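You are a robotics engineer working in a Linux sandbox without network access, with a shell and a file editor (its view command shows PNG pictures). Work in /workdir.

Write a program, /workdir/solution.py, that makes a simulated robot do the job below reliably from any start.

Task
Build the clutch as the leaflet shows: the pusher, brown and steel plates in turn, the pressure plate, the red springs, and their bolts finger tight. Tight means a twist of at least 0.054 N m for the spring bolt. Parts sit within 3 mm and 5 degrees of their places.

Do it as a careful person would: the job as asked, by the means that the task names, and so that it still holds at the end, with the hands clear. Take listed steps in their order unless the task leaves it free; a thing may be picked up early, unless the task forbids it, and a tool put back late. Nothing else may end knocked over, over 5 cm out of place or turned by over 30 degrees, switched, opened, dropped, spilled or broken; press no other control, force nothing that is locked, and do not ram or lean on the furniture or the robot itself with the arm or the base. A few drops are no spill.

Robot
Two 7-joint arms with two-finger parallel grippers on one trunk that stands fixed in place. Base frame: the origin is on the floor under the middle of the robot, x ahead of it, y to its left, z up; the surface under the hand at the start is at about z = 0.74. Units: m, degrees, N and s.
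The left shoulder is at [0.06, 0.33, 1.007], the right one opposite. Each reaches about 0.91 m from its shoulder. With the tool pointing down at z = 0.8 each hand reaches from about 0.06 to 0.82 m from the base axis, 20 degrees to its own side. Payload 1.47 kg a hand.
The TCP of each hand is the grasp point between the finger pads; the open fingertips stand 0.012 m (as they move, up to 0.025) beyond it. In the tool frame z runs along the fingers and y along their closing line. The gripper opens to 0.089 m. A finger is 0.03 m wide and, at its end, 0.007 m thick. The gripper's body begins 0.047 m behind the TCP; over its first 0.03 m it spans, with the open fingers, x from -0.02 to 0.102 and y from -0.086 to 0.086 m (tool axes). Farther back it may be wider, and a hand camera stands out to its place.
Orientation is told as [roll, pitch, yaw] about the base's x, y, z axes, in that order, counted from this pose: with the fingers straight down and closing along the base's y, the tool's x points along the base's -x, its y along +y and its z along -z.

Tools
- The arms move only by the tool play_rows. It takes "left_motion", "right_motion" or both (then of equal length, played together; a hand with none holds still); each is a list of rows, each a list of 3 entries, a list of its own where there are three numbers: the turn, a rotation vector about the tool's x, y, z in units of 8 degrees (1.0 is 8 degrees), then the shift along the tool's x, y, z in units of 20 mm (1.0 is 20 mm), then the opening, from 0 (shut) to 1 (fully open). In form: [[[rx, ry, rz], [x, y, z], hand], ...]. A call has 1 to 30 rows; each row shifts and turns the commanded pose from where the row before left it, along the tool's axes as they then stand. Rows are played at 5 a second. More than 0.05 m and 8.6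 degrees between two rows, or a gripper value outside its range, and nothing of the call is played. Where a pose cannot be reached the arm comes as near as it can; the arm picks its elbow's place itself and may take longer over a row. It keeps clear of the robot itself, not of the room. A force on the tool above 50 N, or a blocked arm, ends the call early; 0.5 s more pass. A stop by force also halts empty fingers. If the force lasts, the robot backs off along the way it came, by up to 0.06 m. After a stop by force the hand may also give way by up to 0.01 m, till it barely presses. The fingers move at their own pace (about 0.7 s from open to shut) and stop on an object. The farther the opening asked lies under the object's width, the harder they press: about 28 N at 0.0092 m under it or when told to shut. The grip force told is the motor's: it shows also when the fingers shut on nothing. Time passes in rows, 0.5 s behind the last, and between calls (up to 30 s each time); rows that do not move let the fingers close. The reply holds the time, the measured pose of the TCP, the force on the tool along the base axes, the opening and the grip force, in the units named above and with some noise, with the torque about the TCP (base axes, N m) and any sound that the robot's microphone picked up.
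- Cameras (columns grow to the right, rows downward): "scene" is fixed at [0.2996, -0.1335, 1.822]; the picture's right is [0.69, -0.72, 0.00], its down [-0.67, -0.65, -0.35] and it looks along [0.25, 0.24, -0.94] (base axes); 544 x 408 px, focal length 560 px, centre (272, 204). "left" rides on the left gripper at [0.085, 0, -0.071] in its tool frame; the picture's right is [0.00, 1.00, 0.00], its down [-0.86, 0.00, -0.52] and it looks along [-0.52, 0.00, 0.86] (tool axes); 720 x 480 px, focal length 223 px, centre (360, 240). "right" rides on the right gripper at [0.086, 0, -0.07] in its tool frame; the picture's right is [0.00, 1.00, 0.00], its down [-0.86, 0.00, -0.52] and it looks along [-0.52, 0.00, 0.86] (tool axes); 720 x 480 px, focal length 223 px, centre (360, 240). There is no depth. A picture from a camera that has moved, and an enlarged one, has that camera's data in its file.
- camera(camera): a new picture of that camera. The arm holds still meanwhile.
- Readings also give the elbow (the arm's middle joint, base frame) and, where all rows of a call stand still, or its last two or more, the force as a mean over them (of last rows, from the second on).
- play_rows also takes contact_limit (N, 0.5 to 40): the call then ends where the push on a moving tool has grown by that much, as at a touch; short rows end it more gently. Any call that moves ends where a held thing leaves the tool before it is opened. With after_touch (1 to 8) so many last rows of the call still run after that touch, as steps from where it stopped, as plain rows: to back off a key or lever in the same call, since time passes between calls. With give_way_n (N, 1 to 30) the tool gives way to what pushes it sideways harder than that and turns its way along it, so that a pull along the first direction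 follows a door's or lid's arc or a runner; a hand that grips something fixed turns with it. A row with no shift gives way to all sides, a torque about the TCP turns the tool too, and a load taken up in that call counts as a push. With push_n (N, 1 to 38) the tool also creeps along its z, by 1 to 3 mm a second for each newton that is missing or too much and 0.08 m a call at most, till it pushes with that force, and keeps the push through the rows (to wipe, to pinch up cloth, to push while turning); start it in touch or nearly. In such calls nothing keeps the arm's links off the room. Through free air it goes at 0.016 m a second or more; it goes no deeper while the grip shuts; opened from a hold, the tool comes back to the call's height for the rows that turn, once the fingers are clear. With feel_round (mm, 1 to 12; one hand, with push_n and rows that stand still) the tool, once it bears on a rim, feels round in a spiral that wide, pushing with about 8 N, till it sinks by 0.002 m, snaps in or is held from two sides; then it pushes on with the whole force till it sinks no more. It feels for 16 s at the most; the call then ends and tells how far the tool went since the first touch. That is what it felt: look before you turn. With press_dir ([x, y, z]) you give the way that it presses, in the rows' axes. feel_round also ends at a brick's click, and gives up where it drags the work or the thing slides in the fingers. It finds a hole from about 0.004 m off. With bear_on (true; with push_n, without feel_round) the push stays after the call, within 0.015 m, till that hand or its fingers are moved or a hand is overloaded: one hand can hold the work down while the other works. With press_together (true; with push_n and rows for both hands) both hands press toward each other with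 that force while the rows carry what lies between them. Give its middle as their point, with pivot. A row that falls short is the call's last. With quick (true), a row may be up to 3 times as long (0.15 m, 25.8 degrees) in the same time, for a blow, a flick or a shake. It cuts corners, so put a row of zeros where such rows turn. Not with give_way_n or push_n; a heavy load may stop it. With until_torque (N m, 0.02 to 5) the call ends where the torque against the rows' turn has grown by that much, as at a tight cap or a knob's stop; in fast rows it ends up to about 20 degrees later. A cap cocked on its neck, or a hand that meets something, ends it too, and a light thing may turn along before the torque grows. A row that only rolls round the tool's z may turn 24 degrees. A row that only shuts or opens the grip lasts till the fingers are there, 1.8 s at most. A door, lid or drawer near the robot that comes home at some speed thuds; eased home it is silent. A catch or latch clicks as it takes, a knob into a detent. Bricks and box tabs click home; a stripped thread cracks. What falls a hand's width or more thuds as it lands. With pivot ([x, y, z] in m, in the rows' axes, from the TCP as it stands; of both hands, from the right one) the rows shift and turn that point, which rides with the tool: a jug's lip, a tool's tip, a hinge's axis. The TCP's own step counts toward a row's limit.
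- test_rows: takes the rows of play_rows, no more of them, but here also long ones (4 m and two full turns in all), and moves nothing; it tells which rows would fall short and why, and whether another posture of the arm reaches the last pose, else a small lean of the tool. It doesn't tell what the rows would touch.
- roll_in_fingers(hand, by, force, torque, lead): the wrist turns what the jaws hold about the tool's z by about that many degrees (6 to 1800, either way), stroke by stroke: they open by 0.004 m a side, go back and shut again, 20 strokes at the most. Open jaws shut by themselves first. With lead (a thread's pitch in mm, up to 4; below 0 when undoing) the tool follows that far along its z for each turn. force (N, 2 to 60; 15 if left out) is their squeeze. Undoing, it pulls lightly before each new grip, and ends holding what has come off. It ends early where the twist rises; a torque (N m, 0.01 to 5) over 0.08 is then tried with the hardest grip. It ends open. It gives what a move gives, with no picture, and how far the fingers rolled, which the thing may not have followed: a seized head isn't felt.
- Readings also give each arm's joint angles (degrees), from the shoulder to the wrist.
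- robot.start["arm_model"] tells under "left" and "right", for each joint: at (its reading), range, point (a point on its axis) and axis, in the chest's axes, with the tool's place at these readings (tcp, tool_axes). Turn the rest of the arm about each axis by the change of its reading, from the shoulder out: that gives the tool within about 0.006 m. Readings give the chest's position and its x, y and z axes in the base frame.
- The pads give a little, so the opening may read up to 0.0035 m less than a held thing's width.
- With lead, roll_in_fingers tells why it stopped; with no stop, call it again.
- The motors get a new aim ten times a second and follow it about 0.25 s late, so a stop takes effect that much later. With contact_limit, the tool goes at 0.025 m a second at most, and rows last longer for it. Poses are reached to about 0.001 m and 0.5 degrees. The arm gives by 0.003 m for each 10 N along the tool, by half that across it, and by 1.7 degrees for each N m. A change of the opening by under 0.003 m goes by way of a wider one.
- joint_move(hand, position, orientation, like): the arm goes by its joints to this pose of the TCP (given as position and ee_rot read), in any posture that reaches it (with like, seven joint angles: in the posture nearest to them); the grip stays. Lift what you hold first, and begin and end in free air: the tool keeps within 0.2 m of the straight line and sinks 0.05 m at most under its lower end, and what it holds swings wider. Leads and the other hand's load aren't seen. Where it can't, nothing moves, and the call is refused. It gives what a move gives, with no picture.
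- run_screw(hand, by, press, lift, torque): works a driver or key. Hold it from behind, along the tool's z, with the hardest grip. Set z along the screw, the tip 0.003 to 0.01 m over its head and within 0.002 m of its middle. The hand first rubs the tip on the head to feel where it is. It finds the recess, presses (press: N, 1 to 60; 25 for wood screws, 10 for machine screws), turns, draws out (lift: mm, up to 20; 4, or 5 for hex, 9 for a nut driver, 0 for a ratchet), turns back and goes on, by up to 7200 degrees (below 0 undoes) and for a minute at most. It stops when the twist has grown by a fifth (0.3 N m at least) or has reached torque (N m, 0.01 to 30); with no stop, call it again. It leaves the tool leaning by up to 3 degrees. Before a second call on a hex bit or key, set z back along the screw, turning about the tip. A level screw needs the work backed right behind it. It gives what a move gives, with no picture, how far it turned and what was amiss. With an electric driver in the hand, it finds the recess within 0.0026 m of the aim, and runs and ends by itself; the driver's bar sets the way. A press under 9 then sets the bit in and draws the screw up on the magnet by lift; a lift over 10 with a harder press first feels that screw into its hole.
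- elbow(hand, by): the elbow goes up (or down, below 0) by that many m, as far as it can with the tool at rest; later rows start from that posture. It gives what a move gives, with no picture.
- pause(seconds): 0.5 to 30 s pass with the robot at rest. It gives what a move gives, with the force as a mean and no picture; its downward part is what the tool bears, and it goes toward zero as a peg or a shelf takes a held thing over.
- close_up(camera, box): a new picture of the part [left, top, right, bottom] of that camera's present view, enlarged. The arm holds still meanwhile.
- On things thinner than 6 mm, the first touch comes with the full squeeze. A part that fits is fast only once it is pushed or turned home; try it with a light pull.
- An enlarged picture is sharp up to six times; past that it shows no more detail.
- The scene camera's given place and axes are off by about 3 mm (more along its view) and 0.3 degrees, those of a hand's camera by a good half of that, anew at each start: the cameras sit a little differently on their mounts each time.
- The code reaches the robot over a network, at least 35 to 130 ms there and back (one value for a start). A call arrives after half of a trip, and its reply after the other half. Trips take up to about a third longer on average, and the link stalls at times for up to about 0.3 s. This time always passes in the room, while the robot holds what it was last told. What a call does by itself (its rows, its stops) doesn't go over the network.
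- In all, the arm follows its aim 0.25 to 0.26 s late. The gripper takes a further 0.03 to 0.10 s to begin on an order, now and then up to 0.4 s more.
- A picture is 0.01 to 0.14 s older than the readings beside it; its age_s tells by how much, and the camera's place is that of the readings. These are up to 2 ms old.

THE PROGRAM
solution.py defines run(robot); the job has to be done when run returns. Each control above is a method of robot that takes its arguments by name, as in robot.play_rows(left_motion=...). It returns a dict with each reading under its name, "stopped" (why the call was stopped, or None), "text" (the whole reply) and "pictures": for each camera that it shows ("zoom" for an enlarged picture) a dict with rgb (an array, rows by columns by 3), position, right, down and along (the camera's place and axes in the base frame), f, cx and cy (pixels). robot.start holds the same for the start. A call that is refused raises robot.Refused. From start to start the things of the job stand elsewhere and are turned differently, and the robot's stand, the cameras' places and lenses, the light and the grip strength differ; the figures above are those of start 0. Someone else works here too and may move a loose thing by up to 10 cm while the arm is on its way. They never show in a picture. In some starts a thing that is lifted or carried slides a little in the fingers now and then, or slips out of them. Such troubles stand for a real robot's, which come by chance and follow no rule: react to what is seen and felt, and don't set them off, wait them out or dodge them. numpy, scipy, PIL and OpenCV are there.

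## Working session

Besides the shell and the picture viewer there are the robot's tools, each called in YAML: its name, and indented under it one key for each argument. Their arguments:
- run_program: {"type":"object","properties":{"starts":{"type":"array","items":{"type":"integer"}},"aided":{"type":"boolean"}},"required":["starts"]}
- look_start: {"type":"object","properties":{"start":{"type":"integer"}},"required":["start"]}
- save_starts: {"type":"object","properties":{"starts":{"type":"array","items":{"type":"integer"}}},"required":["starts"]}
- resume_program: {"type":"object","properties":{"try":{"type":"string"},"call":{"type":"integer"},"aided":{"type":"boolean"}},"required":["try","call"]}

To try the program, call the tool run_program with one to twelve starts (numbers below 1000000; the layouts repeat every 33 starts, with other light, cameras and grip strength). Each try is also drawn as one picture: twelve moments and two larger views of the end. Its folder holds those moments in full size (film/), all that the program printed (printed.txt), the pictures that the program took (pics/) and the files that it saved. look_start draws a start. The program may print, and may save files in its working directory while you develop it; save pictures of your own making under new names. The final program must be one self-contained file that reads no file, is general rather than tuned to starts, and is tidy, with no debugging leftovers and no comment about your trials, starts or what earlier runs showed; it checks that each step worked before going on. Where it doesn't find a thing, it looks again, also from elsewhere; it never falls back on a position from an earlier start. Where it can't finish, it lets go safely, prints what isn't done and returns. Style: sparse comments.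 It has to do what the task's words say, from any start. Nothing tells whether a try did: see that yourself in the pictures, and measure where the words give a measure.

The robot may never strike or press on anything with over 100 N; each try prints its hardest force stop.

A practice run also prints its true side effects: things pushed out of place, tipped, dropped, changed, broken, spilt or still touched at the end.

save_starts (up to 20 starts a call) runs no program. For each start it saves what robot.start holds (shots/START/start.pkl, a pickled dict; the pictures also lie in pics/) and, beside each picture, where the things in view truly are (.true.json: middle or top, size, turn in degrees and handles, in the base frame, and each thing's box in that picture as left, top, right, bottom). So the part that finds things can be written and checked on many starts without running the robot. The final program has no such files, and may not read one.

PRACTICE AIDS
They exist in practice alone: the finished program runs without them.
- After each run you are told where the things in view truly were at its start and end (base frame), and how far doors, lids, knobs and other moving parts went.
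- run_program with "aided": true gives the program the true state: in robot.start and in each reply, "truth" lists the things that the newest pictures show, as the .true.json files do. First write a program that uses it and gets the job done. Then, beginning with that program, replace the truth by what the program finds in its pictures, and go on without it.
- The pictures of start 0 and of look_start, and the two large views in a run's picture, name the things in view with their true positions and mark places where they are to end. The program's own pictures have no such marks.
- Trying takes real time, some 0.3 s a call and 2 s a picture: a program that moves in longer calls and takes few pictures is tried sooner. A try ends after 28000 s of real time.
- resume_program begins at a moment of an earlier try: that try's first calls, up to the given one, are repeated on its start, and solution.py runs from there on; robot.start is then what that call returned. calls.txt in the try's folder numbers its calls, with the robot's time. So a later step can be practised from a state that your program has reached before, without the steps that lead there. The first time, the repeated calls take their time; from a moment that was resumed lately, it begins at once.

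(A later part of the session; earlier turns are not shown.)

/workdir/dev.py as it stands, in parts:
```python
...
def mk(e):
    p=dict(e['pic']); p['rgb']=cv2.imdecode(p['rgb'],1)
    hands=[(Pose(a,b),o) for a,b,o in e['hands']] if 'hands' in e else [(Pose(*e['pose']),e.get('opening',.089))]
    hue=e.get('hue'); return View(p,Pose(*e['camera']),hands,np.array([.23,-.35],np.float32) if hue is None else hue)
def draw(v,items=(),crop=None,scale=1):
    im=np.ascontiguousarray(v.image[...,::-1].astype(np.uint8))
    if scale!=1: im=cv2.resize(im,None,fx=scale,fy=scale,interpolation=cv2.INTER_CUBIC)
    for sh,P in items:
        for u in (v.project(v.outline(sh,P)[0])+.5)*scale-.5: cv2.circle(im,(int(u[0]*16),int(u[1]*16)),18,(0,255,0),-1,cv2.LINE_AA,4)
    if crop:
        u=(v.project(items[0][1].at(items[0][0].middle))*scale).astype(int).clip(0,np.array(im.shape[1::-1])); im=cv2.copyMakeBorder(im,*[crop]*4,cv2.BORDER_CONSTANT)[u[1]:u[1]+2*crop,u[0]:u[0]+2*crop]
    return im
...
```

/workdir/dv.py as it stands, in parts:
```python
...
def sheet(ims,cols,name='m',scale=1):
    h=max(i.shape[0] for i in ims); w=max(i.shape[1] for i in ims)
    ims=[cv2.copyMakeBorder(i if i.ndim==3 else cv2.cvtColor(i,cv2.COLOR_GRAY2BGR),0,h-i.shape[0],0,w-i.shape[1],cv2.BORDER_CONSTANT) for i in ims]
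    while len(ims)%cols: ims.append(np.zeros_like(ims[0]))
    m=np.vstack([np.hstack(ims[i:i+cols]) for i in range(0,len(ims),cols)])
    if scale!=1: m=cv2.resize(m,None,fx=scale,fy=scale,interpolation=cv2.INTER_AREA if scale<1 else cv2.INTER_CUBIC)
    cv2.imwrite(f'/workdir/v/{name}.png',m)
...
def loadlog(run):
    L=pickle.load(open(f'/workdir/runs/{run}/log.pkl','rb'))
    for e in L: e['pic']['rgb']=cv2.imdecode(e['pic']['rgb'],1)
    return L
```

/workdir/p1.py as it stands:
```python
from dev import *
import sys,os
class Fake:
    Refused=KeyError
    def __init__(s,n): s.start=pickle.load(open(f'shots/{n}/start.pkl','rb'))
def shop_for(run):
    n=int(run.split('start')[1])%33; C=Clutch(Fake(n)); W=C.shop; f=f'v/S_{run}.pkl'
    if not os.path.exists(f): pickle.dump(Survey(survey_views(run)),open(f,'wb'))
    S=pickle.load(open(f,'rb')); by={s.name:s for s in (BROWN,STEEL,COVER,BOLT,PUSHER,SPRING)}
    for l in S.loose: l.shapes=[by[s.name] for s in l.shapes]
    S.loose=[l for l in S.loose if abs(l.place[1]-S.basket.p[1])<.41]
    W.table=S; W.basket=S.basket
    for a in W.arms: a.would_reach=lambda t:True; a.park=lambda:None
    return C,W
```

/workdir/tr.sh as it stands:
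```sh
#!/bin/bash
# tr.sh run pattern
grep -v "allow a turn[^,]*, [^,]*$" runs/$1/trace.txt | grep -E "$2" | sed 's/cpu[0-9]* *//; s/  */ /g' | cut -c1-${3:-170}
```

```bash
cd /workdir; cat src/c_vision.py
```

```text
# ---------------------------------------------------------------- pictures

def eye_of(picture):
    u, _, vt = np.linalg.svd(np.stack([picture[k] for k in ("right", "down", "along")], 1))
    return Pose(np.array(picture["position"], float), u @ vt)


def sample(image, pixels, border=cv2.BORDER_REPLICATE):
    return cv2.remap(image, pixels.astype(np.float32), None, cv2.INTER_LINEAR, borderMode=border)


def disc(radius):
    return cv2.getStructuringElement(cv2.MORPH_ELLIPSE, (2 * int(radius) + 1,) * 2)


def chroma(image):
    logs = np.log(image + 8)
    return logs[..., ::2] - logs[..., 1:2]


def commonest_hue(images):
    hues = np.concatenate([chroma(image[::5, ::5]).reshape(-1, 2) for image in images])
    counts, reds, blues = np.histogram2d(*hues.T, bins=200, range=[[-1, 1]] * 2)
    i, j = np.unravel_index(cv2.GaussianBlur(counts, (0, 0), 1.5).argmax(), counts.shape)
    return np.array([reds[i], blues[j]], np.float32) + 0.005


def tint(image, table_hue, colour):
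    """How surely each pixel has a colour, from 0 to 1, judged against the table's own."""
    red, blue = np.moveaxis(chroma(image) - table_hue, -1, 0)
    cold = blue - red
    margin = {"red": red - 0.55, "brown": np.minimum(red - 0.15, 0.6 - red), "cold": cold - 0.17,
              "metal": np.minimum(cold - 0.17, 0.8 - cv2.dilate(cold, disc(4)))}[colour]
    return np.clip(margin / 0.1 + 0.5, 0, 1)


class View:
    """A picture from the first of the hands (pose, opening) whose fingers may stand in it."""

    def __init__(self, picture, camera, hands, table_hue):
        self.image = cv2.GaussianBlur(np.asarray(picture["rgb"], np.float32), (0, 0), 1.0)
        self.f, self.centre = picture["f"], np.array([picture["cx"], picture["cy"]]) - 0.5
        self.hands, self.table_hue = hands, table_hue
        self.tool = hands[0][0]
        self.eye = self.tool @ camera

    def project(self, points):
        q = self.eye.local(points)
        return self.centre + self.f * q[..., :2] / np.maximum(q[..., 2:], 1e-3)

    def covers(self, points, margin=3):
        uv = self.project(points)
        return ((uv > margin) & (uv < np.array(self.image.shape[1::-1]) - margin - 1)).all(-1)

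    def outline(self, shape, pose):
        points, tangents = shape.outline(pose.local(self.eye.p))
        points, tangents = pose.at(points), tangents @ pose.R.T
        shown = self.covers(points)
        for tool, opening in self.hands:
            start = tool.local(points)
            boxes = finger_boxes(opening) + np.array([-1, 1])[:, None] * 0.8 * MM
            t = (boxes[:, :, None] - start) / (tool.local(self.eye.p) - start + 1e-9)
            shown &= ~(t.min(1).max(-1).clip(0) < t.max(1).min(-1).clip(None, 1)).any(0)
        return points[shown], tangents[shown]

    def patch(self, plane, half, step):
        """The picture as it falls on a plane's x and y, and where it is valid."""
        ticks = np.arange(-round(half / step), round(half / step) + 1) * step
        points = plane.at(np.stack([*np.meshgrid(ticks, ticks), np.zeros((len(ticks),) * 2)], -1))
        shrink = step * self.f / np.linalg.norm(plane.p - self.eye.p)
        image = cv2.GaussianBlur(self.image, (0, 0), 0.4 * shrink) if shrink > 2 else self.image
        return sample(image, self.project(points)), self.covers(points)

    def share(self, colour, points):
        """The share of these points that shows a colour."""
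        return float(tint(sample(self.image, self.project(points)[None]), self.table_hue, colour).mean())

    def cast(self, points, plane):
        """Where points appear on a plane, in its x and y."""
        eye, q = plane.local(self.eye.p), plane.local(points)
        return (eye + (q - eye) * eye[2] / (eye[2] - q[..., 2:]))[..., :2]

    def find_edges(self, points, tangents, reach):
        """For each point the pixel of the best edge across it, the normal, and its strength from 0 to 1."""
        uv = self.project(points)
        along = unit(self.project(points + 1e-4 * tangents) - uv)
        normal = along[:, ::-1] * [-1, 1]
        reach = max(1.5, reach * self.f / self.eye.local(points.mean(0))[2])
        steps = np.arange(-np.ceil(reach) - 1, np.ceil(reach) + 1.1, 0.5)
        path = uv[:, None] + normal[:, None] * steps[:, None]
        rows = [sample(self.image, path + k * along[:, None]) for k in (-1.5, 0, 1.5)]
        profile = sum(rows) / 3
        across = np.linalg.norm(profile[:, 2:] - profile[:, :-2], axis=2)
        lengthwise = np.linalg.norm(rows[2] - rows[0], axis=2)[:, 1:-1] / 3
        steps = steps[1:-1]
        peak = np.zeros_like(across, bool)
        peak[:, 1:-1] = (across[:, 1:-1] >= across[:, :-2]) & (across[:, 1:-1] >= across[:, 2:])
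        merit = peak * np.sqrt(np.maximum(across - lengthwise, 0))
        best = (merit * np.exp(-0.7 * (steps / reach) ** 2)).argmax(1).clip(1, len(steps) - 2)
        index = np.arange(len(points))
        a, b, c = (across[index, best + k] for k in (-1, 0, 1))
        shift = steps[best] + 0.25 * np.clip((a - c) / (a - 2 * b + c - 1e-9), -1, 1)
        return uv + normal * shift[:, None], normal, np.clip(merit[index, best] ** 2 / 7, 0, 1)


def nudged(pose, step, about):
    R = spin(step[3:])
    return Pose(about + step[:3] + R @ (pose.p - about), R @ pose.R)


def fit(views, shape, pose, reaches=(2, 1, 0.6, 0.4), spread=(5, 5, 5, 20, 20, 20), camera=None):
    """Pulls a shape onto the edges in the views.

    reaches are mm; spread tells how far the pose may be off, in mm and degrees along its own axes.
    Given the camera's seat on the tool, that is fitted too and returned beside the pose.
    """
    units = np.array([MM] * 3 + [np.radians(1)] * 3)
    frame = np.kron(np.eye(2), pose.R.T) / (np.array(spread) * units)[:, None]
    prior = np.zeros((12, 12))
    prior[:6, :6] = frame.T @ frame
    prior[6:, 6:] = np.diag((np.array([2, 2, 3.5, 0.25, 0.25, 0.25]) * units) ** -2.0)
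    size = 6 if camera is None else 12
    moved = np.zeros(12)
    for reach in np.repeat(reaches, 2) * MM:
        about = pose.at(shape.middle)
        rows, misses, weights = [], [], []
        for view in views:
            points, tangents = view.outline(shape, pose)
            if len(points) < 5:
                continue
            found, normal, strength = view.find_edges(points, tangents, reach)
            q = view.eye.local(points)
            depth = q[:, 2:]
            push = np.hstack([normal, -(normal * q[:, :2]).sum(1, keepdims=True) / depth])
            world = push @ view.eye.R.T
            rows.append(np.hstack([world, np.cross(points - about, world), -push, -np.cross(q, push)]))
            misses.append(((found - view.project(points)) * normal).sum(1) * depth[:, 0] / view.f)
            weights.append(strength)
        if not rows:
            break
        rows, misses, weights = np.vstack(rows)[:, :size], np.concatenate(misses), np.concatenate(weights)
        step = np.zeros(size)
        for scale in np.array([0.7, 0.5, 0.35, 0.35]) * reach:
            w = weights / (1 + ((misses - rows @ step) / scale) ** 2) / (0.5 * MM) ** 2
            step = np.linalg.solve((rows.T * w) @ rows + prior[:size, :size],
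                                   rows.T @ (w * misses) - (prior @ moved)[:size])
        moved[:size] += step
        pose = nudged(pose, step[:6], about)
        if camera is not None:
            camera = camera @ Pose(step[6:9], spin(step[9:]))
            for view in views:
                view.eye = view.tool @ camera
    return pose if camera is None else (pose, camera)


def support(views, shape, pose, within=0.35 * MM):
    """The share of a shape's edge points that lie on edges in the views."""
    votes = []
    for view in views:
        points, tangents = view.outline(shape, pose)
        if len(points) >= 5:
            found, _, strength = view.find_edges(points, tangents, within)
            pixels = max(0.8, within * view.f / view.eye.local(pose.p)[2])
            votes.append(strength * np.exp(-(np.linalg.norm(found - view.project(points), axis=1) / pixels) ** 2))
    return float(np.concatenate(votes).mean()) if votes else 0.0


def edge_field(image):
    """Edge directions as doubled angles, weak and strong edges counting nearly alike."""
    image = np.atleast_3d(image).astype(np.float32)
    gx, gy = (np.atleast_3d(cv2.Sobel(image, cv2.CV_32F, *d)) / 8 for d in ((1, 0), (0, 1)))
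    field = np.dstack([(gx * gx - gy * gy).sum(2), 2 * (gx * gy).sum(2)])
    power = np.linalg.norm(field, axis=2, keepdims=True) + 1e-6
    return cv2.GaussianBlur(field / power / (1 + 9 / np.sqrt(power)), (0, 0), 0.8)


def correlate(field, spots, along, step):
    """How well edge points with these tangents meet the field, summed, for each shift."""
    cells = np.round(spots / step).astype(int)
    half = np.abs(cells).max()
    kernel = np.zeros((2 * half + 1, 2 * half + 1, 2), np.float32)
    np.add.at(kernel, (cells[:, 1] + half, cells[:, 0] + half),
              np.stack([along[:, 1] ** 2 - along[:, 0] ** 2, -2 * along[:, 0] * along[:, 1]], 1))
    return cv2.matchTemplate(cv2.copyMakeBorder(field, *[half] * 4, cv2.BORDER_CONSTANT), kernel, cv2.TM_CCORR)


def match(field, view, shape, pose, plane, step):
    """How well a shape's outline meets the field for each shift along the plane."""
    points, tangents = shape.outline(pose.local(view.eye.p))
    points = pose.at(points)
    spots = view.cast(points, plane)
    along = unit(view.cast(points + 1e-4 * tangents @ pose.R.T, plane) - spots)
    return correlate(field, spots, along, step) / len(points)


def directions(count):
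    k = np.arange(count) + 0.5
    z = 1 - 2 * k / count
    return heading(k * 137.508) * np.sqrt(1 - z * z)[:, None] + z[:, None] * Z


def scan(views, shape, turns, centre, span, step, by_colour=True):
    """For each turn, the score and pose of the best place for a shape's middle within span (mm) of centre."""
    colour = by_colour and {SPRING: "red", BROWN: "brown"}.get(shape)
    counts = np.round(np.array(span) * MM / (1.6 * step))
    places = centre + 1.6 * step * np.stack(np.meshgrid(*[np.arange(-n, n + 1) for n in counts]), -1).reshape(-1, 3)
    looks = []
    for view in views:
        plane = Pose(centre, swing(Z, unit(view.eye.p - centre)))
        spots = view.cast(places, plane)
        image, valid = view.patch(plane, np.abs(spots).max() + 1.1 * shape.radius + 2 * step, step)
        if colour:
            image = 150 * cv2.morphologyEx(tint(image, view.table_hue, colour), cv2.MORPH_CLOSE, disc(2.2 * MM / step))
        cells = np.round(spots / step).astype(int) + len(image) // 2
        looks.append((view, plane, edge_field(image) * valid[..., None], cells[:, 1] * len(image) + cells[:, 0]))
    for R in turns:
        pose = Pose(centre - R @ shape.middle, R)
        scores = sum(match(field, view, shape, pose, plane, step).ravel()[cells] for view, plane, field, cells in looks)
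        yield scores.max(), pose.shifted(places[scores.argmax()] - centre)


def distinct(scored, count):
    """The best few poses that are not alike."""
    best = []
    for _, pose in sorted(scored, key=lambda option: -option[0]):
        if len(best) < count and all(between(pose.axis, other.axis) > 22 or np.linalg.norm(pose.p - other.p) > 0.025
                                     for other in best):
            best.append(pose)
    return best


def search(views, shape, turns, centre, span, step=0.7 * MM, by_colour=True):
    return distinct(scan(views, shape, turns, centre, span, step, by_colour), 1)[0]


def part_turns(shape):
    return [swing(Z, axis) for axis in directions(260) if shape is not SPRING or axis[2] > 0]


def plate_turns(shape, normals):
    """Turns that lay a plate across these normals, the pressure plate either way up."""
    return [swing(Z, side * normal) for normal in normals for side in ((1, -1) if shape is COVER else (1,))]


def refine(views, shape, pose, tilt=20):
    """A shape with the fitted pose and support that a rough pose leads to."""
    if shape.period:
        turns = [pose.rolled(yaw).R for yaw in range(0, shape.period, 3)]
        pose = search(views, shape, turns, pose.at(shape.middle), (2, 2, 4), 1.0 * MM, by_colour=False)
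        leans = np.radians([(0, 0, 0), (4, 0, 0), (-4, 0, 0), (0, 4, 0), (0, -4, 0)])
        pose = max((fit(views, shape, Pose(pose.p, pose.R @ spin(lean)), (2.5, 1.5, 1, 0.5), (3, 3, 5, 4, 4, 3))
                    for lean in leans), key=partial(support, views, shape))
    else:
        pose = fit(views, shape, pose, (2, 1.2, 0.8, 0.5, 0.3), (5, 5, 5, tilt, tilt, 1))
    return support(views, shape, pose), shape, pose


def best_of(found):
    return max(found, key=lambda option: option[0], default=(0, None, None))


def recognise_part(views, shapes, centre):
    """The small part that best explains the views: its support, shape and pose."""
    found, span = [], (10, 10, 14)
    for shape in shapes:
        guesses = distinct(scan(views, shape, part_turns(shape), centre, span, 0.7 * MM), 3)
        found += [refine(views, shape, pose) for pose in guesses]
        for R in (np.eye(3), turn(X, 180)):
            agreement, _, pose = refine(views, shape, search(views, shape, [R], centre, span), tilt=0.01)
            found.append((agreement + 0.04, shape, pose))
    return best_of(found)


def recognise_plate(views, shape, centre, normal):
    """A plate's support, shape and pose."""
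    leans = [axis for axis in directions(1000) if axis @ normal > 0.88]
    guesses = [pose for normals in ([normal], leans)
               for pose in distinct(scan(views, shape, plate_turns(shape, normals), centre, (10, 10, 16), 1.2 * MM), 2)]
    return best_of([refine(views, shape, pose) for pose in guesses])


def recognise_fallen(views, shape, basket, stack):
    """The support, shape and pose of a part that lies on the basket or leans on it."""
    def astray(pose):
        if shape.period:
            x, y, z = basket.local(pose.at(shape.edges[:, 0])).T / MM
            floor = np.where((np.abs(x) < 78) & (np.abs(y) < 68), 11, 0)
            return (z > floor - 7).all() and np.linalg.norm(basket.local(pose.p) / MM - (stack - 7) * Z) > 11
        return np.linalg.norm(basket.local(pose.at(shape.middle))[:2] / MM - POSTS, axis=1).min() > 8

    scored = []
    if shape.period:
        for radius, levels in ((0, (75, 100)), (30, (75, 100)), (60, (45, 70)), (90, (25, 50))):
            for out in heading(np.linspace(0, 360, radius // 5 + 1, endpoint=False)):
                turns = plate_turns(shape, [axis for axis in directions(700) if axis[2] > 0.9 - radius / 150
                                            and abs(np.cross(axis, out)[2]) < 0.4 and axis @ out > radius / 90 - 0.6])
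                for level in levels:
                    scored += scan(views, shape, turns, basket.p + (radius * out + level * Z) * MM, (17, 17, 13), 1.8 * MM)
    else:
        for x, y in product(range(-45, 46, 30), repeat=2):
            scored += scan(views, shape, part_turns(shape), basket.at(np.array([x, y, stack + 13]) * MM), (16, 16, 14), 0.8 * MM)
    found = [refine(views, shape, pose) for pose in distinct([option for option in scored if astray(option[1])], 14)]
    return best_of([option for option in found if astray(option[2])])


def follow_plate(views, shape, tool, expected):
    """The support and pose of a held plate, which may have turned, slid or drooped."""
    fitted = partial(fit, views, shape, reaches=(3, 2, 1.2, 0.7, 0.4), spread=(3, 3, 3, 4, 4, 4))
    backing = partial(support, views, shape)
    pose = fitted(expected)
    if backing(pose) < 0.5:
        slips = [(0, (0, 0, yaw)) for yaw in (-7, 7)]
        slips += [(slid, (droop, pitch, 0)) for slid, droop, pitch in product((0, 6), range(-24, 25, 8), (-8, 0, 8))]
        pads = tool.at((TIP - 6 * MM) * Z)
        other = max((fitted(nudged(expected, np.r_[-slid * MM * Z, tool.R @ np.radians(by)], pads)) for slid, by in slips),
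                    key=backing)
        pose = other if backing(other) > backing(pose) + 0.05 else pose
    pose = max((pose.rolled(yaw) for yaw in np.arange(0, shape.period, 1.5)), key=partial(backing, within=0.7 * MM))
    pose = fitted(pose, reaches=(1.2, 0.7, 0.4))
    return backing(pose), pose


def follow_part(views, shape, tool, expected):
    """The support and pose of a held small part, which may have slid or pivoted between the pads."""
    turns = [turn(tool.R[:, 1], pitch) @ expected.R for pitch in range(-30, 31, 5)]
    guesses = [(0, expected), (0.05, search(views, shape, turns, expected.at(shape.middle), (8, 8, 8)))]
    poses = [(doubt, fit(views, shape, guess, (2, 1.2, 0.7, 0.4), (3, 0.7, 3, 0.2, 5, 0.01))) for doubt, guess in guesses]
    return max(((support(views, shape, pose) - doubt, pose) for doubt, pose in poses), key=lambda option: option[0])
```

```bash
cd /workdir; for r in runs/03[0-4]_*; do b=$(basename $r); ./tr.sh $b 'plan_grasp.*end0|! take|! pick_up' 200 | sed "s/^/$b /"; done | cut -c1-210 | head -70
```

```text
030_start235  677.2 c444 plan_grasp ['spring']@[616. 128. 748.] -> (left, G(end0 [617.1 127.6 773.1] y-5.3 t155.0 c1.7)) 
030_start245  938.9 c584 ! pick_up the spring is no longer where it was
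030_start245  1326.8 c798 plan_grasp ['spring']@[615. 139. 747.] -> (left, G(end0 [615.8 138.8 772.7] y22.0 t155.0 c3.2)) 
030_start258  804.8 c525 plan_grasp ['spring']@[613. -36. 748.] -> (right, G(end0 [613.1 -36.1 768.3] y49.3 t180.0 c0.0)) 
030_start261  863.6 c595 plan_grasp ['spring']@[663. -28. 753.] -> (right, G(end0 [672.3 -26.2 776.5] y11.6 t180.0 c1.7)) 
030_start261  1530.1 c925 ! take the fingers did not shut on the bolt
030_start261  1530.1 c925 ! pick_up the fingers did not shut on the bolt
030_start262  185.1 c85 plan_grasp ['pusher']@[756. 97. 747.] -> (left, G(end0 [754.5 95.5 772.4] y-14.9 t155.0 c3.0)) 
031_start271  176.7 c78 plan_grasp ['bolt']@[778. 30. 751.] -> (right, G(end0 [761.7 27.2 770.3] y9.0 t135.0 c4.5)) 
031_start271  449.3 c215 plan_grasp ['brown plate']@[511. 8. 787.] -> (right, G(end0 [459.3 7.5 804.5] y90.6 t152.6 c0.0)) 
031_start271  454.4 c217 ! pick_up the brown plate is no longer where it was
031_start271  554.6 c251 plan_grasp ['brown plate']@[502. 7. 787.] -> (right, G(end0 [452.1 8.3 808.1] y86.4 t151.9 c0.0)) 
031_start271  559.6 c253 ! pick_up the brown plate is no longer where it was
031_start271  653.0 c286 plan_grasp ['brown plate']@[532. 216. 788.] -> (left, G(end0 [483.7 213.5 813. ] y-82.1 t150.3 c0.0)) 
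031_start271  662.2 c288 ! pick_up the brown plate is no longer where it was
031_start271  1294.3 c571 ! take the fingers did not shut on the steel plate
031_start271  1294.3 c571 ! pick_up the fingers did not shut on the steel plate
031_start271  2063.3 c879 ! take the fingers did not shut on the pressure plate
031_start271  2063.3 c879 ! pick_up the fingers did not shut on the pressure plate
031_start271  2174.0 c921 ! take the fingers did not shut on the pressure plate
031_start271  2174.0 c921 ! pick_up the fingers did not shut on the pressure plate
031_start271  2299.5 c965 plan_grasp ['pressure plate']@[623. -77. 769.] -> (right, G(end0 [619.2 -64.8 796.7] y106.3 t179.9 c1.4)) 
031_start271  2320.2 c978 ! take the fingers did not shut on the pressure plate
031_start271  2320.2 c978 ! pick_up the fingers did not shut on the pressure plate
031_start271  2434.0 c1020 ! take the fingers did not shut on the pressure plate
031_start271  2434.0 c1020 ! pick_up the fingers did not shut on the pressure plate
031_start271  2704.2 c1119 ! take the fingers did not shut on the pressure plate
031_start271  2704.2 c1119 ! pick_up the fingers did not shut on the pressure plate
031_start276  276.5 c122 plan_grasp ['brown plate']@[468. 170. 786.] -> (left, G(end0 [423.2 164.9 815.3] y-75.3 t148.7 c0.0)) 
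031_start276  284.1 c124 ! pick_up the brown plate is no longer where it was
031_start276  1409.8 c643 plan_grasp ['steel plate']@[489. 73. 810.] -> (right, G(end0 [531.6 60.9 835.4] y79.3 t170.2 c1.3)) 
031_start276  1421.7 c652 ! pick_up the fingers met something beside the steel plate
031_start276  1528.6 c687 plan_grasp ['steel plate']@[489. 72. 810.] -> (right, G(end0 [532.7 65.7 834.8] y84.8 t171.4 c1.2)) 
031_start276  1540.4 c696 ! pick_up the fingers met something beside the steel plate
031_start276  1647.9 c731 plan_grasp ['steel plate']@[489. 73. 809.] -> (right, G(end0 [531.9 63. 835.7] y79.8 t169.5 c1.3)) 
031_start276  1889.9 c855 ! take the fingers did not shut on the pressure plate
031_start276  1889.9 c855 ! pick_up the fingers did not shut on the pressure plate
031_start276  2173.6 c958 ! take the fingers did not shut on the pressure plate
031_start276  2173.6 c958 ! pick_up the fingers did not shut on the pressure plate
031_start276  2297.5 c1004 ! take the fingers did not shut on the pressure plate
031_start276  2297.5 c1004 ! pick_up the fingers did not shut on the pressure plate
031_start276  2422.5 c1049 ! take the fingers did not shut on the pressure plate
031_start276  2422.5 c1049 ! pick_up the fingers did not shut on the pressure plate
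031_start276  2699.6 c1150 ! take the fingers did not shut on the pressure plate
031_start276  2699.6 c1150 ! pick_up the fingers did not shut on the pressure plate
031_start280  775.9 c354 plan_grasp ['steel plate']@[533. 17. 804.] -> (left, G(end0 [575. 43.5 793.1] y-59.8 t146.9 c1.3)) 
031_start280  1753.8 c771 ! take the fingers did not shut on the pressure plate
031_start280  1753.8 c771 ! pick_up the fingers did not shut on the pressure plate
031_start280  1868.0 c813 ! take the fingers did not shut on the pressure plate
031_start280  1868.0 c813 ! pick_up the fingers did not shut on the pressure plate
031_start280  1985.3 c856 ! take the fingers did not shut on the pressure plate
031_start280  1985.3 c856 ! pick_up the fingers did not shut on the pressure plate
031_start280  2099.3 c899 ! take the fingers did not shut on the pressure plate
031_start280  2099.3 c899 ! pick_up the fingers did not shut on the pressure plate
031_start280  2212.3 c943 ! take the fingers did not shut on the pressure plate
031_start280  2212.3 c943 ! pick_up the fingers did not shut on the pressure plate
031_start280  2328.8 c986 ! take the fingers did not shut on the pressure plate
031_start280  2328.8 c986 ! pick_up the fingers did not shut on the pressure plate
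031_start280  2442.5 c1029 ! take the fingers did not shut on the pressure plate
031_start280  2442.5 c1029 ! pick_up the fingers did not shut on the pressure plate
031_start291  159.7 c75 plan_grasp ['bolt']@[775. 58. 750.] -> (left, G(end0 [760.3 55.6 772.1] y10.5 t135.0 c4.9)) 
031_start291  610.5 c297 plan_grasp ['steel plate']@[503. -47. 787.] -> (right, G(end0 [552.7 -56.3 794.7] y74.8 t143.6 c0.0)) 
031_start291  618.2 c299 ! pick_up the steel plate is no longer where it was
031_start291  887.0 c418 plan_grasp ['pressure plate']@[543. 37. 789.] -> (left, G(end0 [564.6 37. 812.9] y-13.7 t165.6 c1.3)) 
031_start291  1061.3 c498 plan_grasp ['pressure plate']@[420. -39. 785.] -> (right, G(end0 [413.8 -52.9 808.7] y49.2 t136.0 c0.1)) 
031_start295  159.6 c75 plan_grasp ['bolt']@[779. 25. 752.] -> (left, G(end0 [760.2 27.3 770.4] y-5.8 t160.0 c4.9)) 
031_start295  605.5 c287 plan_grasp ['brown plate']@[521. 162. 789.] -> (left, G(end0 [471.3 161.3 808.5] y-87.4 t150.9 c0.0)) 
031_start295  613.2 c289 ! pick_up the brown plate is no longer where it was
031_start295  900.9 c425 plan_grasp ['brown plate']@[522. 166. 793.] -> (left, G(end0 [469.4 169.2 806.5] y-93.8 t144.6 c0.0)) 
031_start295  910.0 c427 ! pick_up the brown plate is no longer where it was
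```

```bash
cd /workdir; for r in runs/034_*; do b=$(basename $r); grep -E "dragged|hard" $r/printed.txt | sed "s/^/$b /"; done | cut -c1-250; cat g1.py; cat g2.py
```

```text
034_start694 parts ['spr', 'spr', 'spr', 'bol', 'bol', 'bol', 'spr', 'bol'] hard ["['spring']@[612.  19. 748.]"]
034_start694 dragged spring True [ 1.  8. -0.] (left, G(end0 [612.4  26.1 767.7] y8.0 t180.0 c0.0))
034_start695 parts ['spr', 'bol', 'spr', 'bol', 'bol', 'bol', 'spr', 'spr'] hard []
034_start697 parts ['bol', 'spr', 'spr', 'bol', 'spr', 'bol', 'spr', 'bol'] hard ["['spring']@[616. 128. 747.]"]
034_start697 dragged spring True [-2.  6.  0.] (left, G(end0 [618.2 133.1 770.5] y-5.1 t160.0 c1.3))
034_start698 parts ['bol', 'spr', 'spr', 'spr', 'bol', 'bol', 'spr', 'bol'] hard []
034_start700 parts ['bol', 'spr', 'bol', 'spr', 'spr', 'bol', 'spr', 'bol'] hard ["['bolt']@[778.  30. 751.]"]
034_start700 dragged bolt True [-11.  -1.   1.] (right, G(end-1 [759.6  28.3 781.1] y0.0 t140.0 c0.7))
034_start701 parts ['spr', 'bol', 'spr', 'spr', 'bol', 'spr', 'bol', 'bol'] hard []
034_start703 parts ['bol', 'bol', 'spr', 'spr', 'bol', 'spr', 'bol', 'spr'] hard ["['bolt']@[635. 109. 747.]"]
034_start703 dragged bolt True [ 7. 14.  0.] (left, G(end1 [646.1 115.9 774. ] y-61.8 t152.7 c2.0))
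034_start707 parts ['spr', 'spr', 'spr', 'bol', 'bol', 'bol', 'bol', 'spr'] hard ["['spring']@[614.  85. 753.]"]
034_start707 dragged spring True [ 1.  3. -5.] None
034_start711 parts ['spr', 'bol', 'bol', 'bol', 'spr', 'spr', 'bol', 'spr'] hard ["['bolt']@[779. -20. 751.]"]
034_start711 dragged bolt True [-11.  -4.   1.] (right, G(end-1 [760.7 -24.1 780.4] y0.0 t140.0 c0.7))
034_start720 parts ['spr', 'spr', 'bol', 'spr', 'bol', 'bol', 'bol', 'spr'] hard ["['spring']@[613. -36. 748.]", "['bolt']@[774.  58. 750.]"]
034_start720 dragged spring True [-6.  2. -0.] (right, G(end0 [607.4 -34.2 767.7] y48.7 t180.0 c0.2))
034_start720 dragged bolt True [-13.  -3.   3.] (left, G(end-1 [755.5  55.2 781.6] y-0.0 t150.0 c0.5))
034_start723 parts ['spr', 'spr', 'bol', 'bol', 'bol', 'spr', 'bol', 'spr'] hard ["['spring']@[663. -30. 754.]"]
034_start723 dragged spring True [ 2. -6. -1.] (right, G(end0 [668.5 -34.  774.3] y16.6 t168.0 c0.8))
034_start724 parts ['spr', 'bol', 'bol', 'spr', 'bol', 'bol', 'spr', 'spr'] hard ["['bolt']@[779.  25. 751.]"]
034_start724 dragged bolt True [-11.   2.   1.] (left, G(end-1 [761.   26.9 781.4] y0.0 t140.0 c0.7))
from p1 import *
C,W=shop_for('033_start678'); L=loadlog('033_start678')
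print([ps(p) for p in W.table.leaflets],[ps(p) for p in W.table.racks])
W.table.loose=[]
for ns,c in (((211,212,213),(.779,-.02,.751)),((222,223,224),(.786,-.017,.75))):
    V=[mk(L[n]) for n in ns]; a,_,P=recognise_part(V,[BOLT],np.array(c)); print(ps(P),P.axis.round(2))
    part=Loose([BOLT],P.at(BOLT.middle),P); R=W.relief(part)
    lf=W.table.leaflets[0]; b=lf.local(P.at(BOLT.edges[:,0]))/MM
    print(' gap to leaflet', ((-b[:,0]*1.8+b[:,2])/np.hypot(1,1.8)).min().round(1), 'low',b[:,2].min().round(1))
    out=[]
    for g in grasps(BOLT,P):
        e=min(a.effort(g.tool) for a in W.arms)
        if e<np.inf:
            H=g.tool.at(hand_points(g.width+2*FINGER_GAP,g.width)); r=R.risk(H)
            q=lf.local(H)/MM; gl=((-q[:,0]*1.8+q[:,2])/np.hypot(1,1.8)).min()
            R2=W.table.leaflets; 
            out.append((g.cost+e+min(r,50),g.end,g.cost,e,r,gl,q[:,2].min(),g))
    out.sort(key=lambda o:o[0])
    for o in out[:4]: print('  ',np.round(o[:7],1),ps(o[7].tool),o[7].width,(o[7].tool.local(P.at(15*MM*Z))*1e3).round(1))
    W.table.leaflets=[]; R=W.relief(part); W.table.leaflets=[lf]
    o2=[(o,R.risk(o[7].tool.at(hand_points(o[7].width+2*FINGER_GAP,o[7].width)))) for o in out if o[5]>-2 and o[2]<5]
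    o2=sorted([x for x in o2 if x[1]<np.inf],key=lambda x:x[0][2]+x[0][3]+x[1]-x[0][5])
    for o,r in o2[:8]: print('  nl',np.round(o[1:7],1),r,ps(o[7].tool),o[7].width,(o[7].tool.local(P.at(15*MM*Z))*1e3).round(1))
    class Stop(Exception): pass
    def tv(t,a=None): print('   drag',ps(t),t.axis.round(2)); raise Stop
    for a in W.arms: a.travel=tv
    if ns[0]==222: W.table.leaflets=[lf.shifted(.0065*X)]
    t0=time.time()
    try: W.drag(part)
    except Stop: print(time.time()-t0)
from p1 import *
C,W=shop_for('033_start678'); W.table.loose=[]
P=Pose(np.array([787.9,-16.8,757.6])*MM,swing(Z,np.array([-.76,-.31,-.57])))
part=Loose([BOLT],P.at(BOLT.middle),P); relief=W.relief(part); hand=hand_points(0)
body=P.at(BOLT.edges[:,0]); top=body[body[:,2]>body[:,2].max()-.7*MM].mean(0); print(top)
for a in (180,200,160):
  way=heading(a)
  for arm,yaw,lean in product(W.arms[1:],range(0,360,90),(10,25,40,55)):
    R=turn(np.cross(Z,way),lean)@pointing_down(bearing(way)+yaw)
    edge=np.r_[np.sign((way@R)[:2].round(1))*[15*MM,7*MM],TIP]
    tool=Pose(top-1.5*MM*way-R@edge,R)
    if arm.effort(tool)<np.inf: print(a,yaw,lean,ps(tool),round(arm.effort(tool),1),[relief.risk(tool.at(hand)+(ah*way-3*Z)*MM) for ah in (0,10,20)])
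```

```bash
cd /workdir; ./tr.sh 030_start245 'plan_grasp|drag|examine|=====|! |take|put_down' 170 | sed -n 20,90p; echo; ./tr.sh 034_start707 'plan_grasp|drag|examine|recognise|short|stop' 190 | tail -22; ls runs/034_start707
```

```text
 361.7 c186 ===== steel plate 3 rss167
 361.7 c186 > examine ['steel plate']@[ 544. -126. 763.]
 375.6 c194 examine ['steel plate']@[ 543. -126. 761.] -> True 
 385.5 c197 plan_grasp ['steel plate']@[ 543. -126. 761.] -> (left, G(end1 [ 495.7 -129.6 775.6] y-85.9 t179.9 c0.0)) 
 400.1 c209 take left steel plate [ 543.4 -126.2 759.9] y10.1 t0.1 0.0134 1 -> None w12.6
 424.3 c231 ===== brown plate 3 rss167
 424.3 c231 > examine ['brown plate']@[662. 246. 763.]
 433.2 c237 examine ['brown plate']@[663. 245. 762.] -> True 
 433.2 c238 plan_grasp ['brown plate']@[663. 245. 762.] -> (left, G(end1 [713.3 250.9 775.1] y-83.4 t179.1 c0.0)) 
 450.5 c248 take left brown plate [662.6 245.3 759.1] y5.1 t0.9 0.0183 1 -> None w17.2
 475.6 c271 ===== steel plate 2 rss167
 475.6 c271 > examine ['steel plate']@[ 682. -118. 763.]
 490.2 c279 examine ['steel plate']@[ 683. -119. 761.] -> True 
 490.2 c280 plan_grasp ['steel plate']@[ 683. -119. 761.] -> (right, G(end1 [ 635.6 -125.2 775.5] y97.6 t179.7 c0.1)) 
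 507.8 c290 take right steel plate [ 683. -118.7 759.8] y15.1 t0.3 0.0134 1 -> None w12.9
 532.6 c312 ===== brown plate 2 rss167
 532.6 c312 > examine ['brown plate']@[522. 386. 763.]
 546.4 c320 examine ['brown plate']@[523. 385. 762.] -> True 
 546.4 c321 plan_grasp ['brown plate']@[523. 385. 762.] -> (left, G(end1 [472. 389.2 775.5] y85.5 t179.4 c0.0)) 
 565.1 c331 take left brown plate [522.8 385.3 759.3] y0.0 t0.6 0.0183 1 -> None w17.3
 588.1 c351 ===== steel plate 1 rss167
 588.1 c351 > examine ['steel plate']@[ 552. -266. 763.]
 601.8 c359 examine ['steel plate']@[ 551. -266. 761.] -> True 
 601.8 c360 plan_grasp ['steel plate']@[ 551. -266. 761.] -> (right, G(end1 [ 598.6 -264.3 775.6] y92.2 t179.8 c0.0)) 
 619.0 c368 take right steel plate [ 550.8 -266.1 759.8] y-0.8 t0.2 0.0134 1 -> None w12.1
 641.4 c387 ===== brown plate 1 rss167
 641.4 c387 > examine ['brown plate']@[662. 386. 763.]
 655.9 c395 examine ['brown plate']@[663. 385. 762.] -> True 
 655.9 c396 plan_grasp ['brown plate']@[663. 385. 762.] -> (left, G(end1 [611.9 388.3 775.2] y86.5 t179.9 c0.4)) 
 675.6 c407 take left brown plate [662.8 385.1 759.4] y31.0 t0.1 0.0183 1 -> None w17.6
 701.0 c429 ===== pressure plate 1 rss167
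 701.0 c429 > examine ['pressure plate']@[ 690. -258. 763.]
 715.0 c437 examine ['pressure plate']@[ 691. -259. 773.] -> True 
 715.0 c438 plan_grasp ['pressure plate']@[ 691. -259. 773.] -> (right, G(end1 [ 690.4 -258.5 799. ] y-31.9 t179.6 c0.0)) 
 731.4 c449 take right pressure plate [ 690.7 -258.5 759.8] y13.1 t0.4 0.022 1 -> None w22.0
 754.6 c469 ===== spring 4 rss167
 754.6 c469 > examine ['spring']@[616. 86. 755.]
 769.6 c477 examine ['spring']@[615. 85. 753.] -> True 
 769.6 c477 plan_grasp ['spring']@[615. 85. 753.] -> None 
 769.6 c477 > examine ['spring']@[622. 138. 755.]
 782.9 c483 examine ['spring']@[622. 138. 752.] -> True 
 782.9 c484 plan_grasp ['spring']@[622. 138. 752.] -> (left, G(end-1 [630.8 138.5 778.9] y-0.0 t180.0 c0.2)) 
 800.7 c493 take left spring [621.8 138.5 765.2] y-0.0 t180.0 0.017 -1 -> None w17.1
 835.6 c522 ===== spring 3 rss167
 835.6 c522 > examine ['spring']@[615. 85. 753.]
 844.2 c528 examine ['spring']@[615. 85. 753.] -> True 
 844.2 c528 plan_grasp ['spring']@[615. 85. 753.] -> None 
 844.2 c528 > examine ['spring']@[408. 108. 755.]
 856.9 c534 examine ['spring']@[408. 108. 753.] -> True 
 856.9 c535 plan_grasp ['spring']@[408. 108. 753.] -> (left, G(end-1 [407.6 107.5 779.2] y-30.0 t180.0 c0.0)) 
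 874.9 c545 take left spring [407.6 107.5 765.5] y-0.0 t180.0 0.017 -1 -> None w15.9
 905.9 c569 ===== spring 2 rss167
 905.9 c569 > examine ['spring']@[615. 85. 753.]
 914.4 c575 examine ['spring']@[615. 85. 753.] -> True 
 914.4 c575 plan_grasp ['spring']@[615. 85. 753.] -> None 
 914.4 c575 > examine ['spring']@[766. 310. 755.]
 927.8 c581 examine ['spring']@[767. 308. 752.] -> True 
 927.8 c582 plan_grasp ['spring']@[767. 308. 752.] -> (left, G(end-1 [762.7 308.1 781.2] y0.0 t170.0 c0.1)) 
 938.9 c584 ! pick_up the spring is no longer where it was
 938.9 c584 ! insert_part the spring is no longer where it was
 997.2 c607 > examine ['spring']@[614. 86. 755.]
 1005.7 c613 examine ['spring']@[615. 85. 753.] -> True 
 1005.7 c613 plan_grasp ['spring']@[615. 85. 753.] -> None 
 1005.7 c613 > examine ['spring']@[842. 312. 755.]
 1020.4 c619 examine ['spring']@[844. 311. 753.] -> True 
 1020.4 c620 plan_grasp ['spring']@[844. 311. 753.] -> (left, G(end-1 [836.8 313.1 783. ] y-15.0 t140.0 c0.7)) 
 1036.7 c629 take left spring [843.8 311.2 765.6] y-0.0 t180.0 0.017 -1 -> None w16.0
 1074.8 c654 take right spring [459.2 -92.5 990. ] y130.4 t108.6 0.017 -1 -> None w17.4
 1114.5 c682 ===== spring 1 rss171
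 1114.5 c682 > examine ['spring']@[615. 85. 753.]
 1129.8 c690 examine ['spring']@[615. 85. 752.] -> True 

 327.9 c185 examine ['bolt']@[679. 79. 759.] -> True 
 327.9 c186 plan_grasp ['bolt']@[679. 79. 759.] -> (left, G(end1 [671.7 81.9 789.6] y-28.9 t149.4 c0.6)) 
 327.9 c186 > examine ['bolt']@[427. 191. 751.]
 341.1 c192 recognise_part (v63, v64, v65) (bolt) [0.427 0.191 0.751] -> (0.6023, bolt, [426.9 191.1 739.6] y-0.0 t0.0) 
 341.1 c192 examine ['bolt']@[427. 191. 751.] -> True 
 341.1 c193 plan_grasp ['bolt']@[427. 191. 751.] -> (left, G(end1 [426.9 191.1 781.3] y-15.0 t180.0 c0.4)) 
 341.1 c193 > examine ['bolt']@[752. 32. 751.]
 353.5 c199 recognise_part (v66, v67, v68) (bolt) [0.752 0.032 0.751] -> (0.7118, bolt, [751.9 32.3 739.3] y0.0 t0.0) 
 353.5 c199 examine ['bolt']@[752. 32. 751.] -> True 
 353.5 c200 plan_grasp ['bolt']@[752. 32. 751.] -> (left, G(end1 [754.9 32.3 784.6] y0.0 t160.0 c1.8)) 
 353.5 c200 > examine ['spring']@[768. 308. 755.]
 364.9 c206 recognise_part (v69, v70, v71) (spring) [0.768 0.308 0.755] -> (0.7578, spring, [767.2 308. 765.4] y-0.0 t180.0) 
 364.9 c206 examine ['spring']@[767. 308. 752.] -> True 
 364.9 c207 plan_grasp ['spring']@[767. 308. 752.] -> (left, G(end-1 [762.6 308. 781.3] y-0.0 t170.0 c0.1)) 
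 364.9 c207 > drag ['spring']@[614. 85. 753.]
 378.7 c214 stop left stopped in row 1 (left hand): the force on the tool changed by as much as was asked; the commanded pose now li [0.6, 0.9, 0.6]
 378.7 c214 short left 2.2 [609.2 92.3 792.3] y-99.6 t125.0
 383.7 c218 drag ['spring']@[617. 98. 753.] -> None 
 383.7 c218 > examine ['spring']@[617. 98. 753.]
 393.1 c224 recognise_part (v72, v73, v74) (spring) [0.617 0.098 0.753] -> (0.5752, spring, [628.4 91.4 747.8] y-73.0 t90.1) 
 393.1 c224 examine ['spring']@[616. 88. 748.] -> True 
 393.1 c224 plan_grasp ['spring']@[616. 88. 748.] -> None 
calls.txt
film
film.png
log.pkl
pics
printed.txt
solution.py
trace.txt
```

```bash
cd /workdir; ./tr.sh 030_start245 'plan_grasp|drag|recognise_part|=====|! |take|put_down' 170 | awk '$1>1110 && $1<1480'; cat dv.py; cat > t.py <<'E'
from dev import *
L=loadlog('034_start707')
sheet([draw(mk(L[n])) for n in (72,73,74)])
E
python3 t.py
```

```text
 1114.5 c682 ===== spring 1 rss171
 1129.8 c690 recognise_part (v168, v169, v170) (spring) [0.615 0.085 0.753] -> (0.607, spring, [625.9 88.4 746.6] y-17.7 t64.4) 
 1129.8 c690 plan_grasp ['spring']@[615. 85. 752.] -> None 
 1129.8 c690 > drag ['spring']@[615. 85. 752.]
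 1148.5 c699 drag ['spring']@[617. 99. 752.] -> None 
 1156.9 c705 recognise_part (v171, v172, v173) (spring) [0.617 0.099 0.752] -> (0.4158, spring, [603.5 82.4 747.6] y-58.7 t84.0) 
 1156.9 c705 plan_grasp ['spring']@[616. 86. 749.] -> None 
 1156.9 c705 > drag ['spring']@[616. 86. 749.]
 1174.8 c714 drag ['spring']@[613. 100. 749.] -> None 
 1183.9 c720 recognise_part (v174, v175, v176) (spring) [0.613 0.1 0.749] -> (0.6227, spring, [627.2 95.7 747.5] y-76.2 t90.3) 
 1183.9 c720 plan_grasp ['spring']@[615. 92. 747.] -> None 
 1183.9 c720 > drag ['spring']@[615. 92. 747.]
 1204.1 c730 drag ['spring']@[617. 106. 747.] -> None 
 1213.7 c736 recognise_part (v177, v178, v179) (spring) [0.617 0.106 0.747] -> (0.5453, spring, [602.7 93. 747.2] y-69.7 t88.7) 
 1213.7 c736 plan_grasp ['spring']@[615. 96. 747.] -> None 
 1213.7 c736 > drag ['spring']@[615. 96. 747.]
 1232.4 c746 drag ['spring']@[613. 110. 747.] -> None 
 1241.5 c752 recognise_part (v180, v181, v182) (spring) [0.613 0.11 0.747] -> (0.5737, spring, [601.9 102.5 747.8] y-65.4 t88.1) 
 1241.5 c752 plan_grasp ['spring']@[615. 106. 748.] -> None 
 1241.5 c752 > drag ['spring']@[615. 106. 748.]
 1260.7 c761 drag ['spring']@[617. 119. 748.] -> None 
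 1270.4 c767 recognise_part (v183, v184, v185) (spring) [0.617 0.119 0.748] -> (0.6373, spring, [603. 116. 747.6] y-82.7 t90.0) 
 1270.4 c767 plan_grasp ['spring']@[616. 118. 748.] -> None 
 1270.4 c767 > drag ['spring']@[616. 118. 748.]
 1288.9 c776 drag ['spring']@[613. 131. 748.] -> None 
 1298.2 c782 recognise_part (v186, v187, v188) (spring) [0.613 0.131 0.748] -> (0.6515, spring, [601.5 129.2 747.6] y-81.0 t89.7) 
 1298.2 c782 plan_grasp ['spring']@[614. 131. 748.] -> None 
 1298.2 c782 > drag ['spring']@[614. 131. 748.]
 1317.1 c791 drag ['spring']@[617. 145. 748.] -> None 
 1326.8 c797 recognise_part (v189, v190, v191) (spring) [0.617 0.145 0.748] -> (0.6843, spring, [602.2 137. 747.5] y-82.7 t89.9) 
 1326.8 c798 plan_grasp ['spring']@[615. 139. 747.] -> (left, G(end0 [615.8 138.8 772.7] y22.0 t155.0 c3.2)) 
 1342.6 c808 take left spring [602.2 137. 747.5] y-82.7 t89.9 0.023 0 -> None w15.9
 1344.6 c810 > put_down left
 1361.3 c822 put_down left -> None 
 1369.6 c828 recognise_part (v193, v194, v195) (spring) [0.39 0.12 0.75] -> (0.5974, spring, [405.5 111.8 747.6] y58.2 t90.3) 
 1369.6 c829 plan_grasp ['spring']@[394. 119. 748.] -> (left, G(end1 [381. 128.6 770.1] y-32.3 t177.2 c2.3)) 
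 1386.4 c841 take left spring [405.5 111.8 747.6] y58.2 t90.3 0.017 1 -> None w16.2
 1403.5 c855 take right spring [460.3 -90.3 997.4] y-67.3 t129.7 0.017 -1 -> None w17.3
 1445.0 c886 ===== bolt 4 rss171
 1469.0 c898 recognise_part (v205, v206, v207) (bolt, pusher) [ 0.64 -0.016 0.767] -> (0.6287, bolt, [641.3 -16.8 747.6] y-0.0 t0.0) 
 1469.0 c899 plan_grasp ['bolt']@[641. -17. 759.] -> (right, G(end1 [641.3 -16.8 789.3] y30.0 t180.0 c0.4)) 
import pickle, numpy as np, cv2
def load(run): return {e['tag']:e for e in pickle.load(open(f'/workdir/runs/{run}/log.pkl','rb'))}
def bgr(p): return np.ascontiguousarray(p['rgb'][...,::-1])
def sheet(ims,cols,name='m',scale=1):
    h=max(i.shape[0] for i in ims); w=max(i.shape[1] for i in ims)
    ims=[cv2.copyMakeBorder(i if i.ndim==3 else cv2.cvtColor(i,cv2.COLOR_GRAY2BGR),0,h-i.shape[0],0,w-i.shape[1],cv2.BORDER_CONSTANT) for i in ims]
    while len(ims)%cols: ims.append(np.zeros_like(ims[0]))
    m=np.vstack([np.hstack(ims[i:i+cols]) for i in range(0,len(ims),cols)])
    if scale!=1: m=cv2.resize(m,None,fx=scale,fy=scale,interpolation=cv2.INTER_AREA if scale<1 else cv2.INTER_CUBIC)
    cv2.imwrite(f'/workdir/v/{name}.png',m)
def proj(p,X):
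    d=np.asarray(X,float)-p['position']; z=d@p['along']
    return np.stack([p['cx']+p['f']*(d@p['right'])/z,p['cy']+p['f']*(d@p['down'])/z],-1)
def ortho(p,c,half,res):
    g=np.arange(-half,half,res)+res/2
    X=np.stack([c[0]-g[:,None]+0*g[None],c[1]-g[None]+0*g[:,None],np.full((len(g),len(g)),c[2])],-1)
    uv=(proj(p,X)-0.5).astype(np.float32)
    return cv2.remap(bgr(p),uv[...,0],uv[...,1],cv2.INTER_CUBIC)
def loadlog(run):
    L=pickle.load(open(f'/workdir/runs/{run}/log.pkl','rb'))
    for e in L: e['pic']['rgb']=cv2.imdecode(e['pic']['rgb'],1)
    return LTraceback (most recent call last):
  File "/workdir/t.py", line 3, in <module>
    sheet([draw(mk(L[n])) for n in (72,73,74)])
    ~~~~~^^^^^^^^^^^^^^^^^^^^^^^^^^^^^^^^^^^^^^
TypeError: sheet() missing 1 required positional argument: 'cols'
```

```bash
cd /workdir; sed -i 's/in (72,73,74)\])/in (72,73,74)],3,scale=.6)/' t.py; python3 t.py
```

```text
(no output)
```

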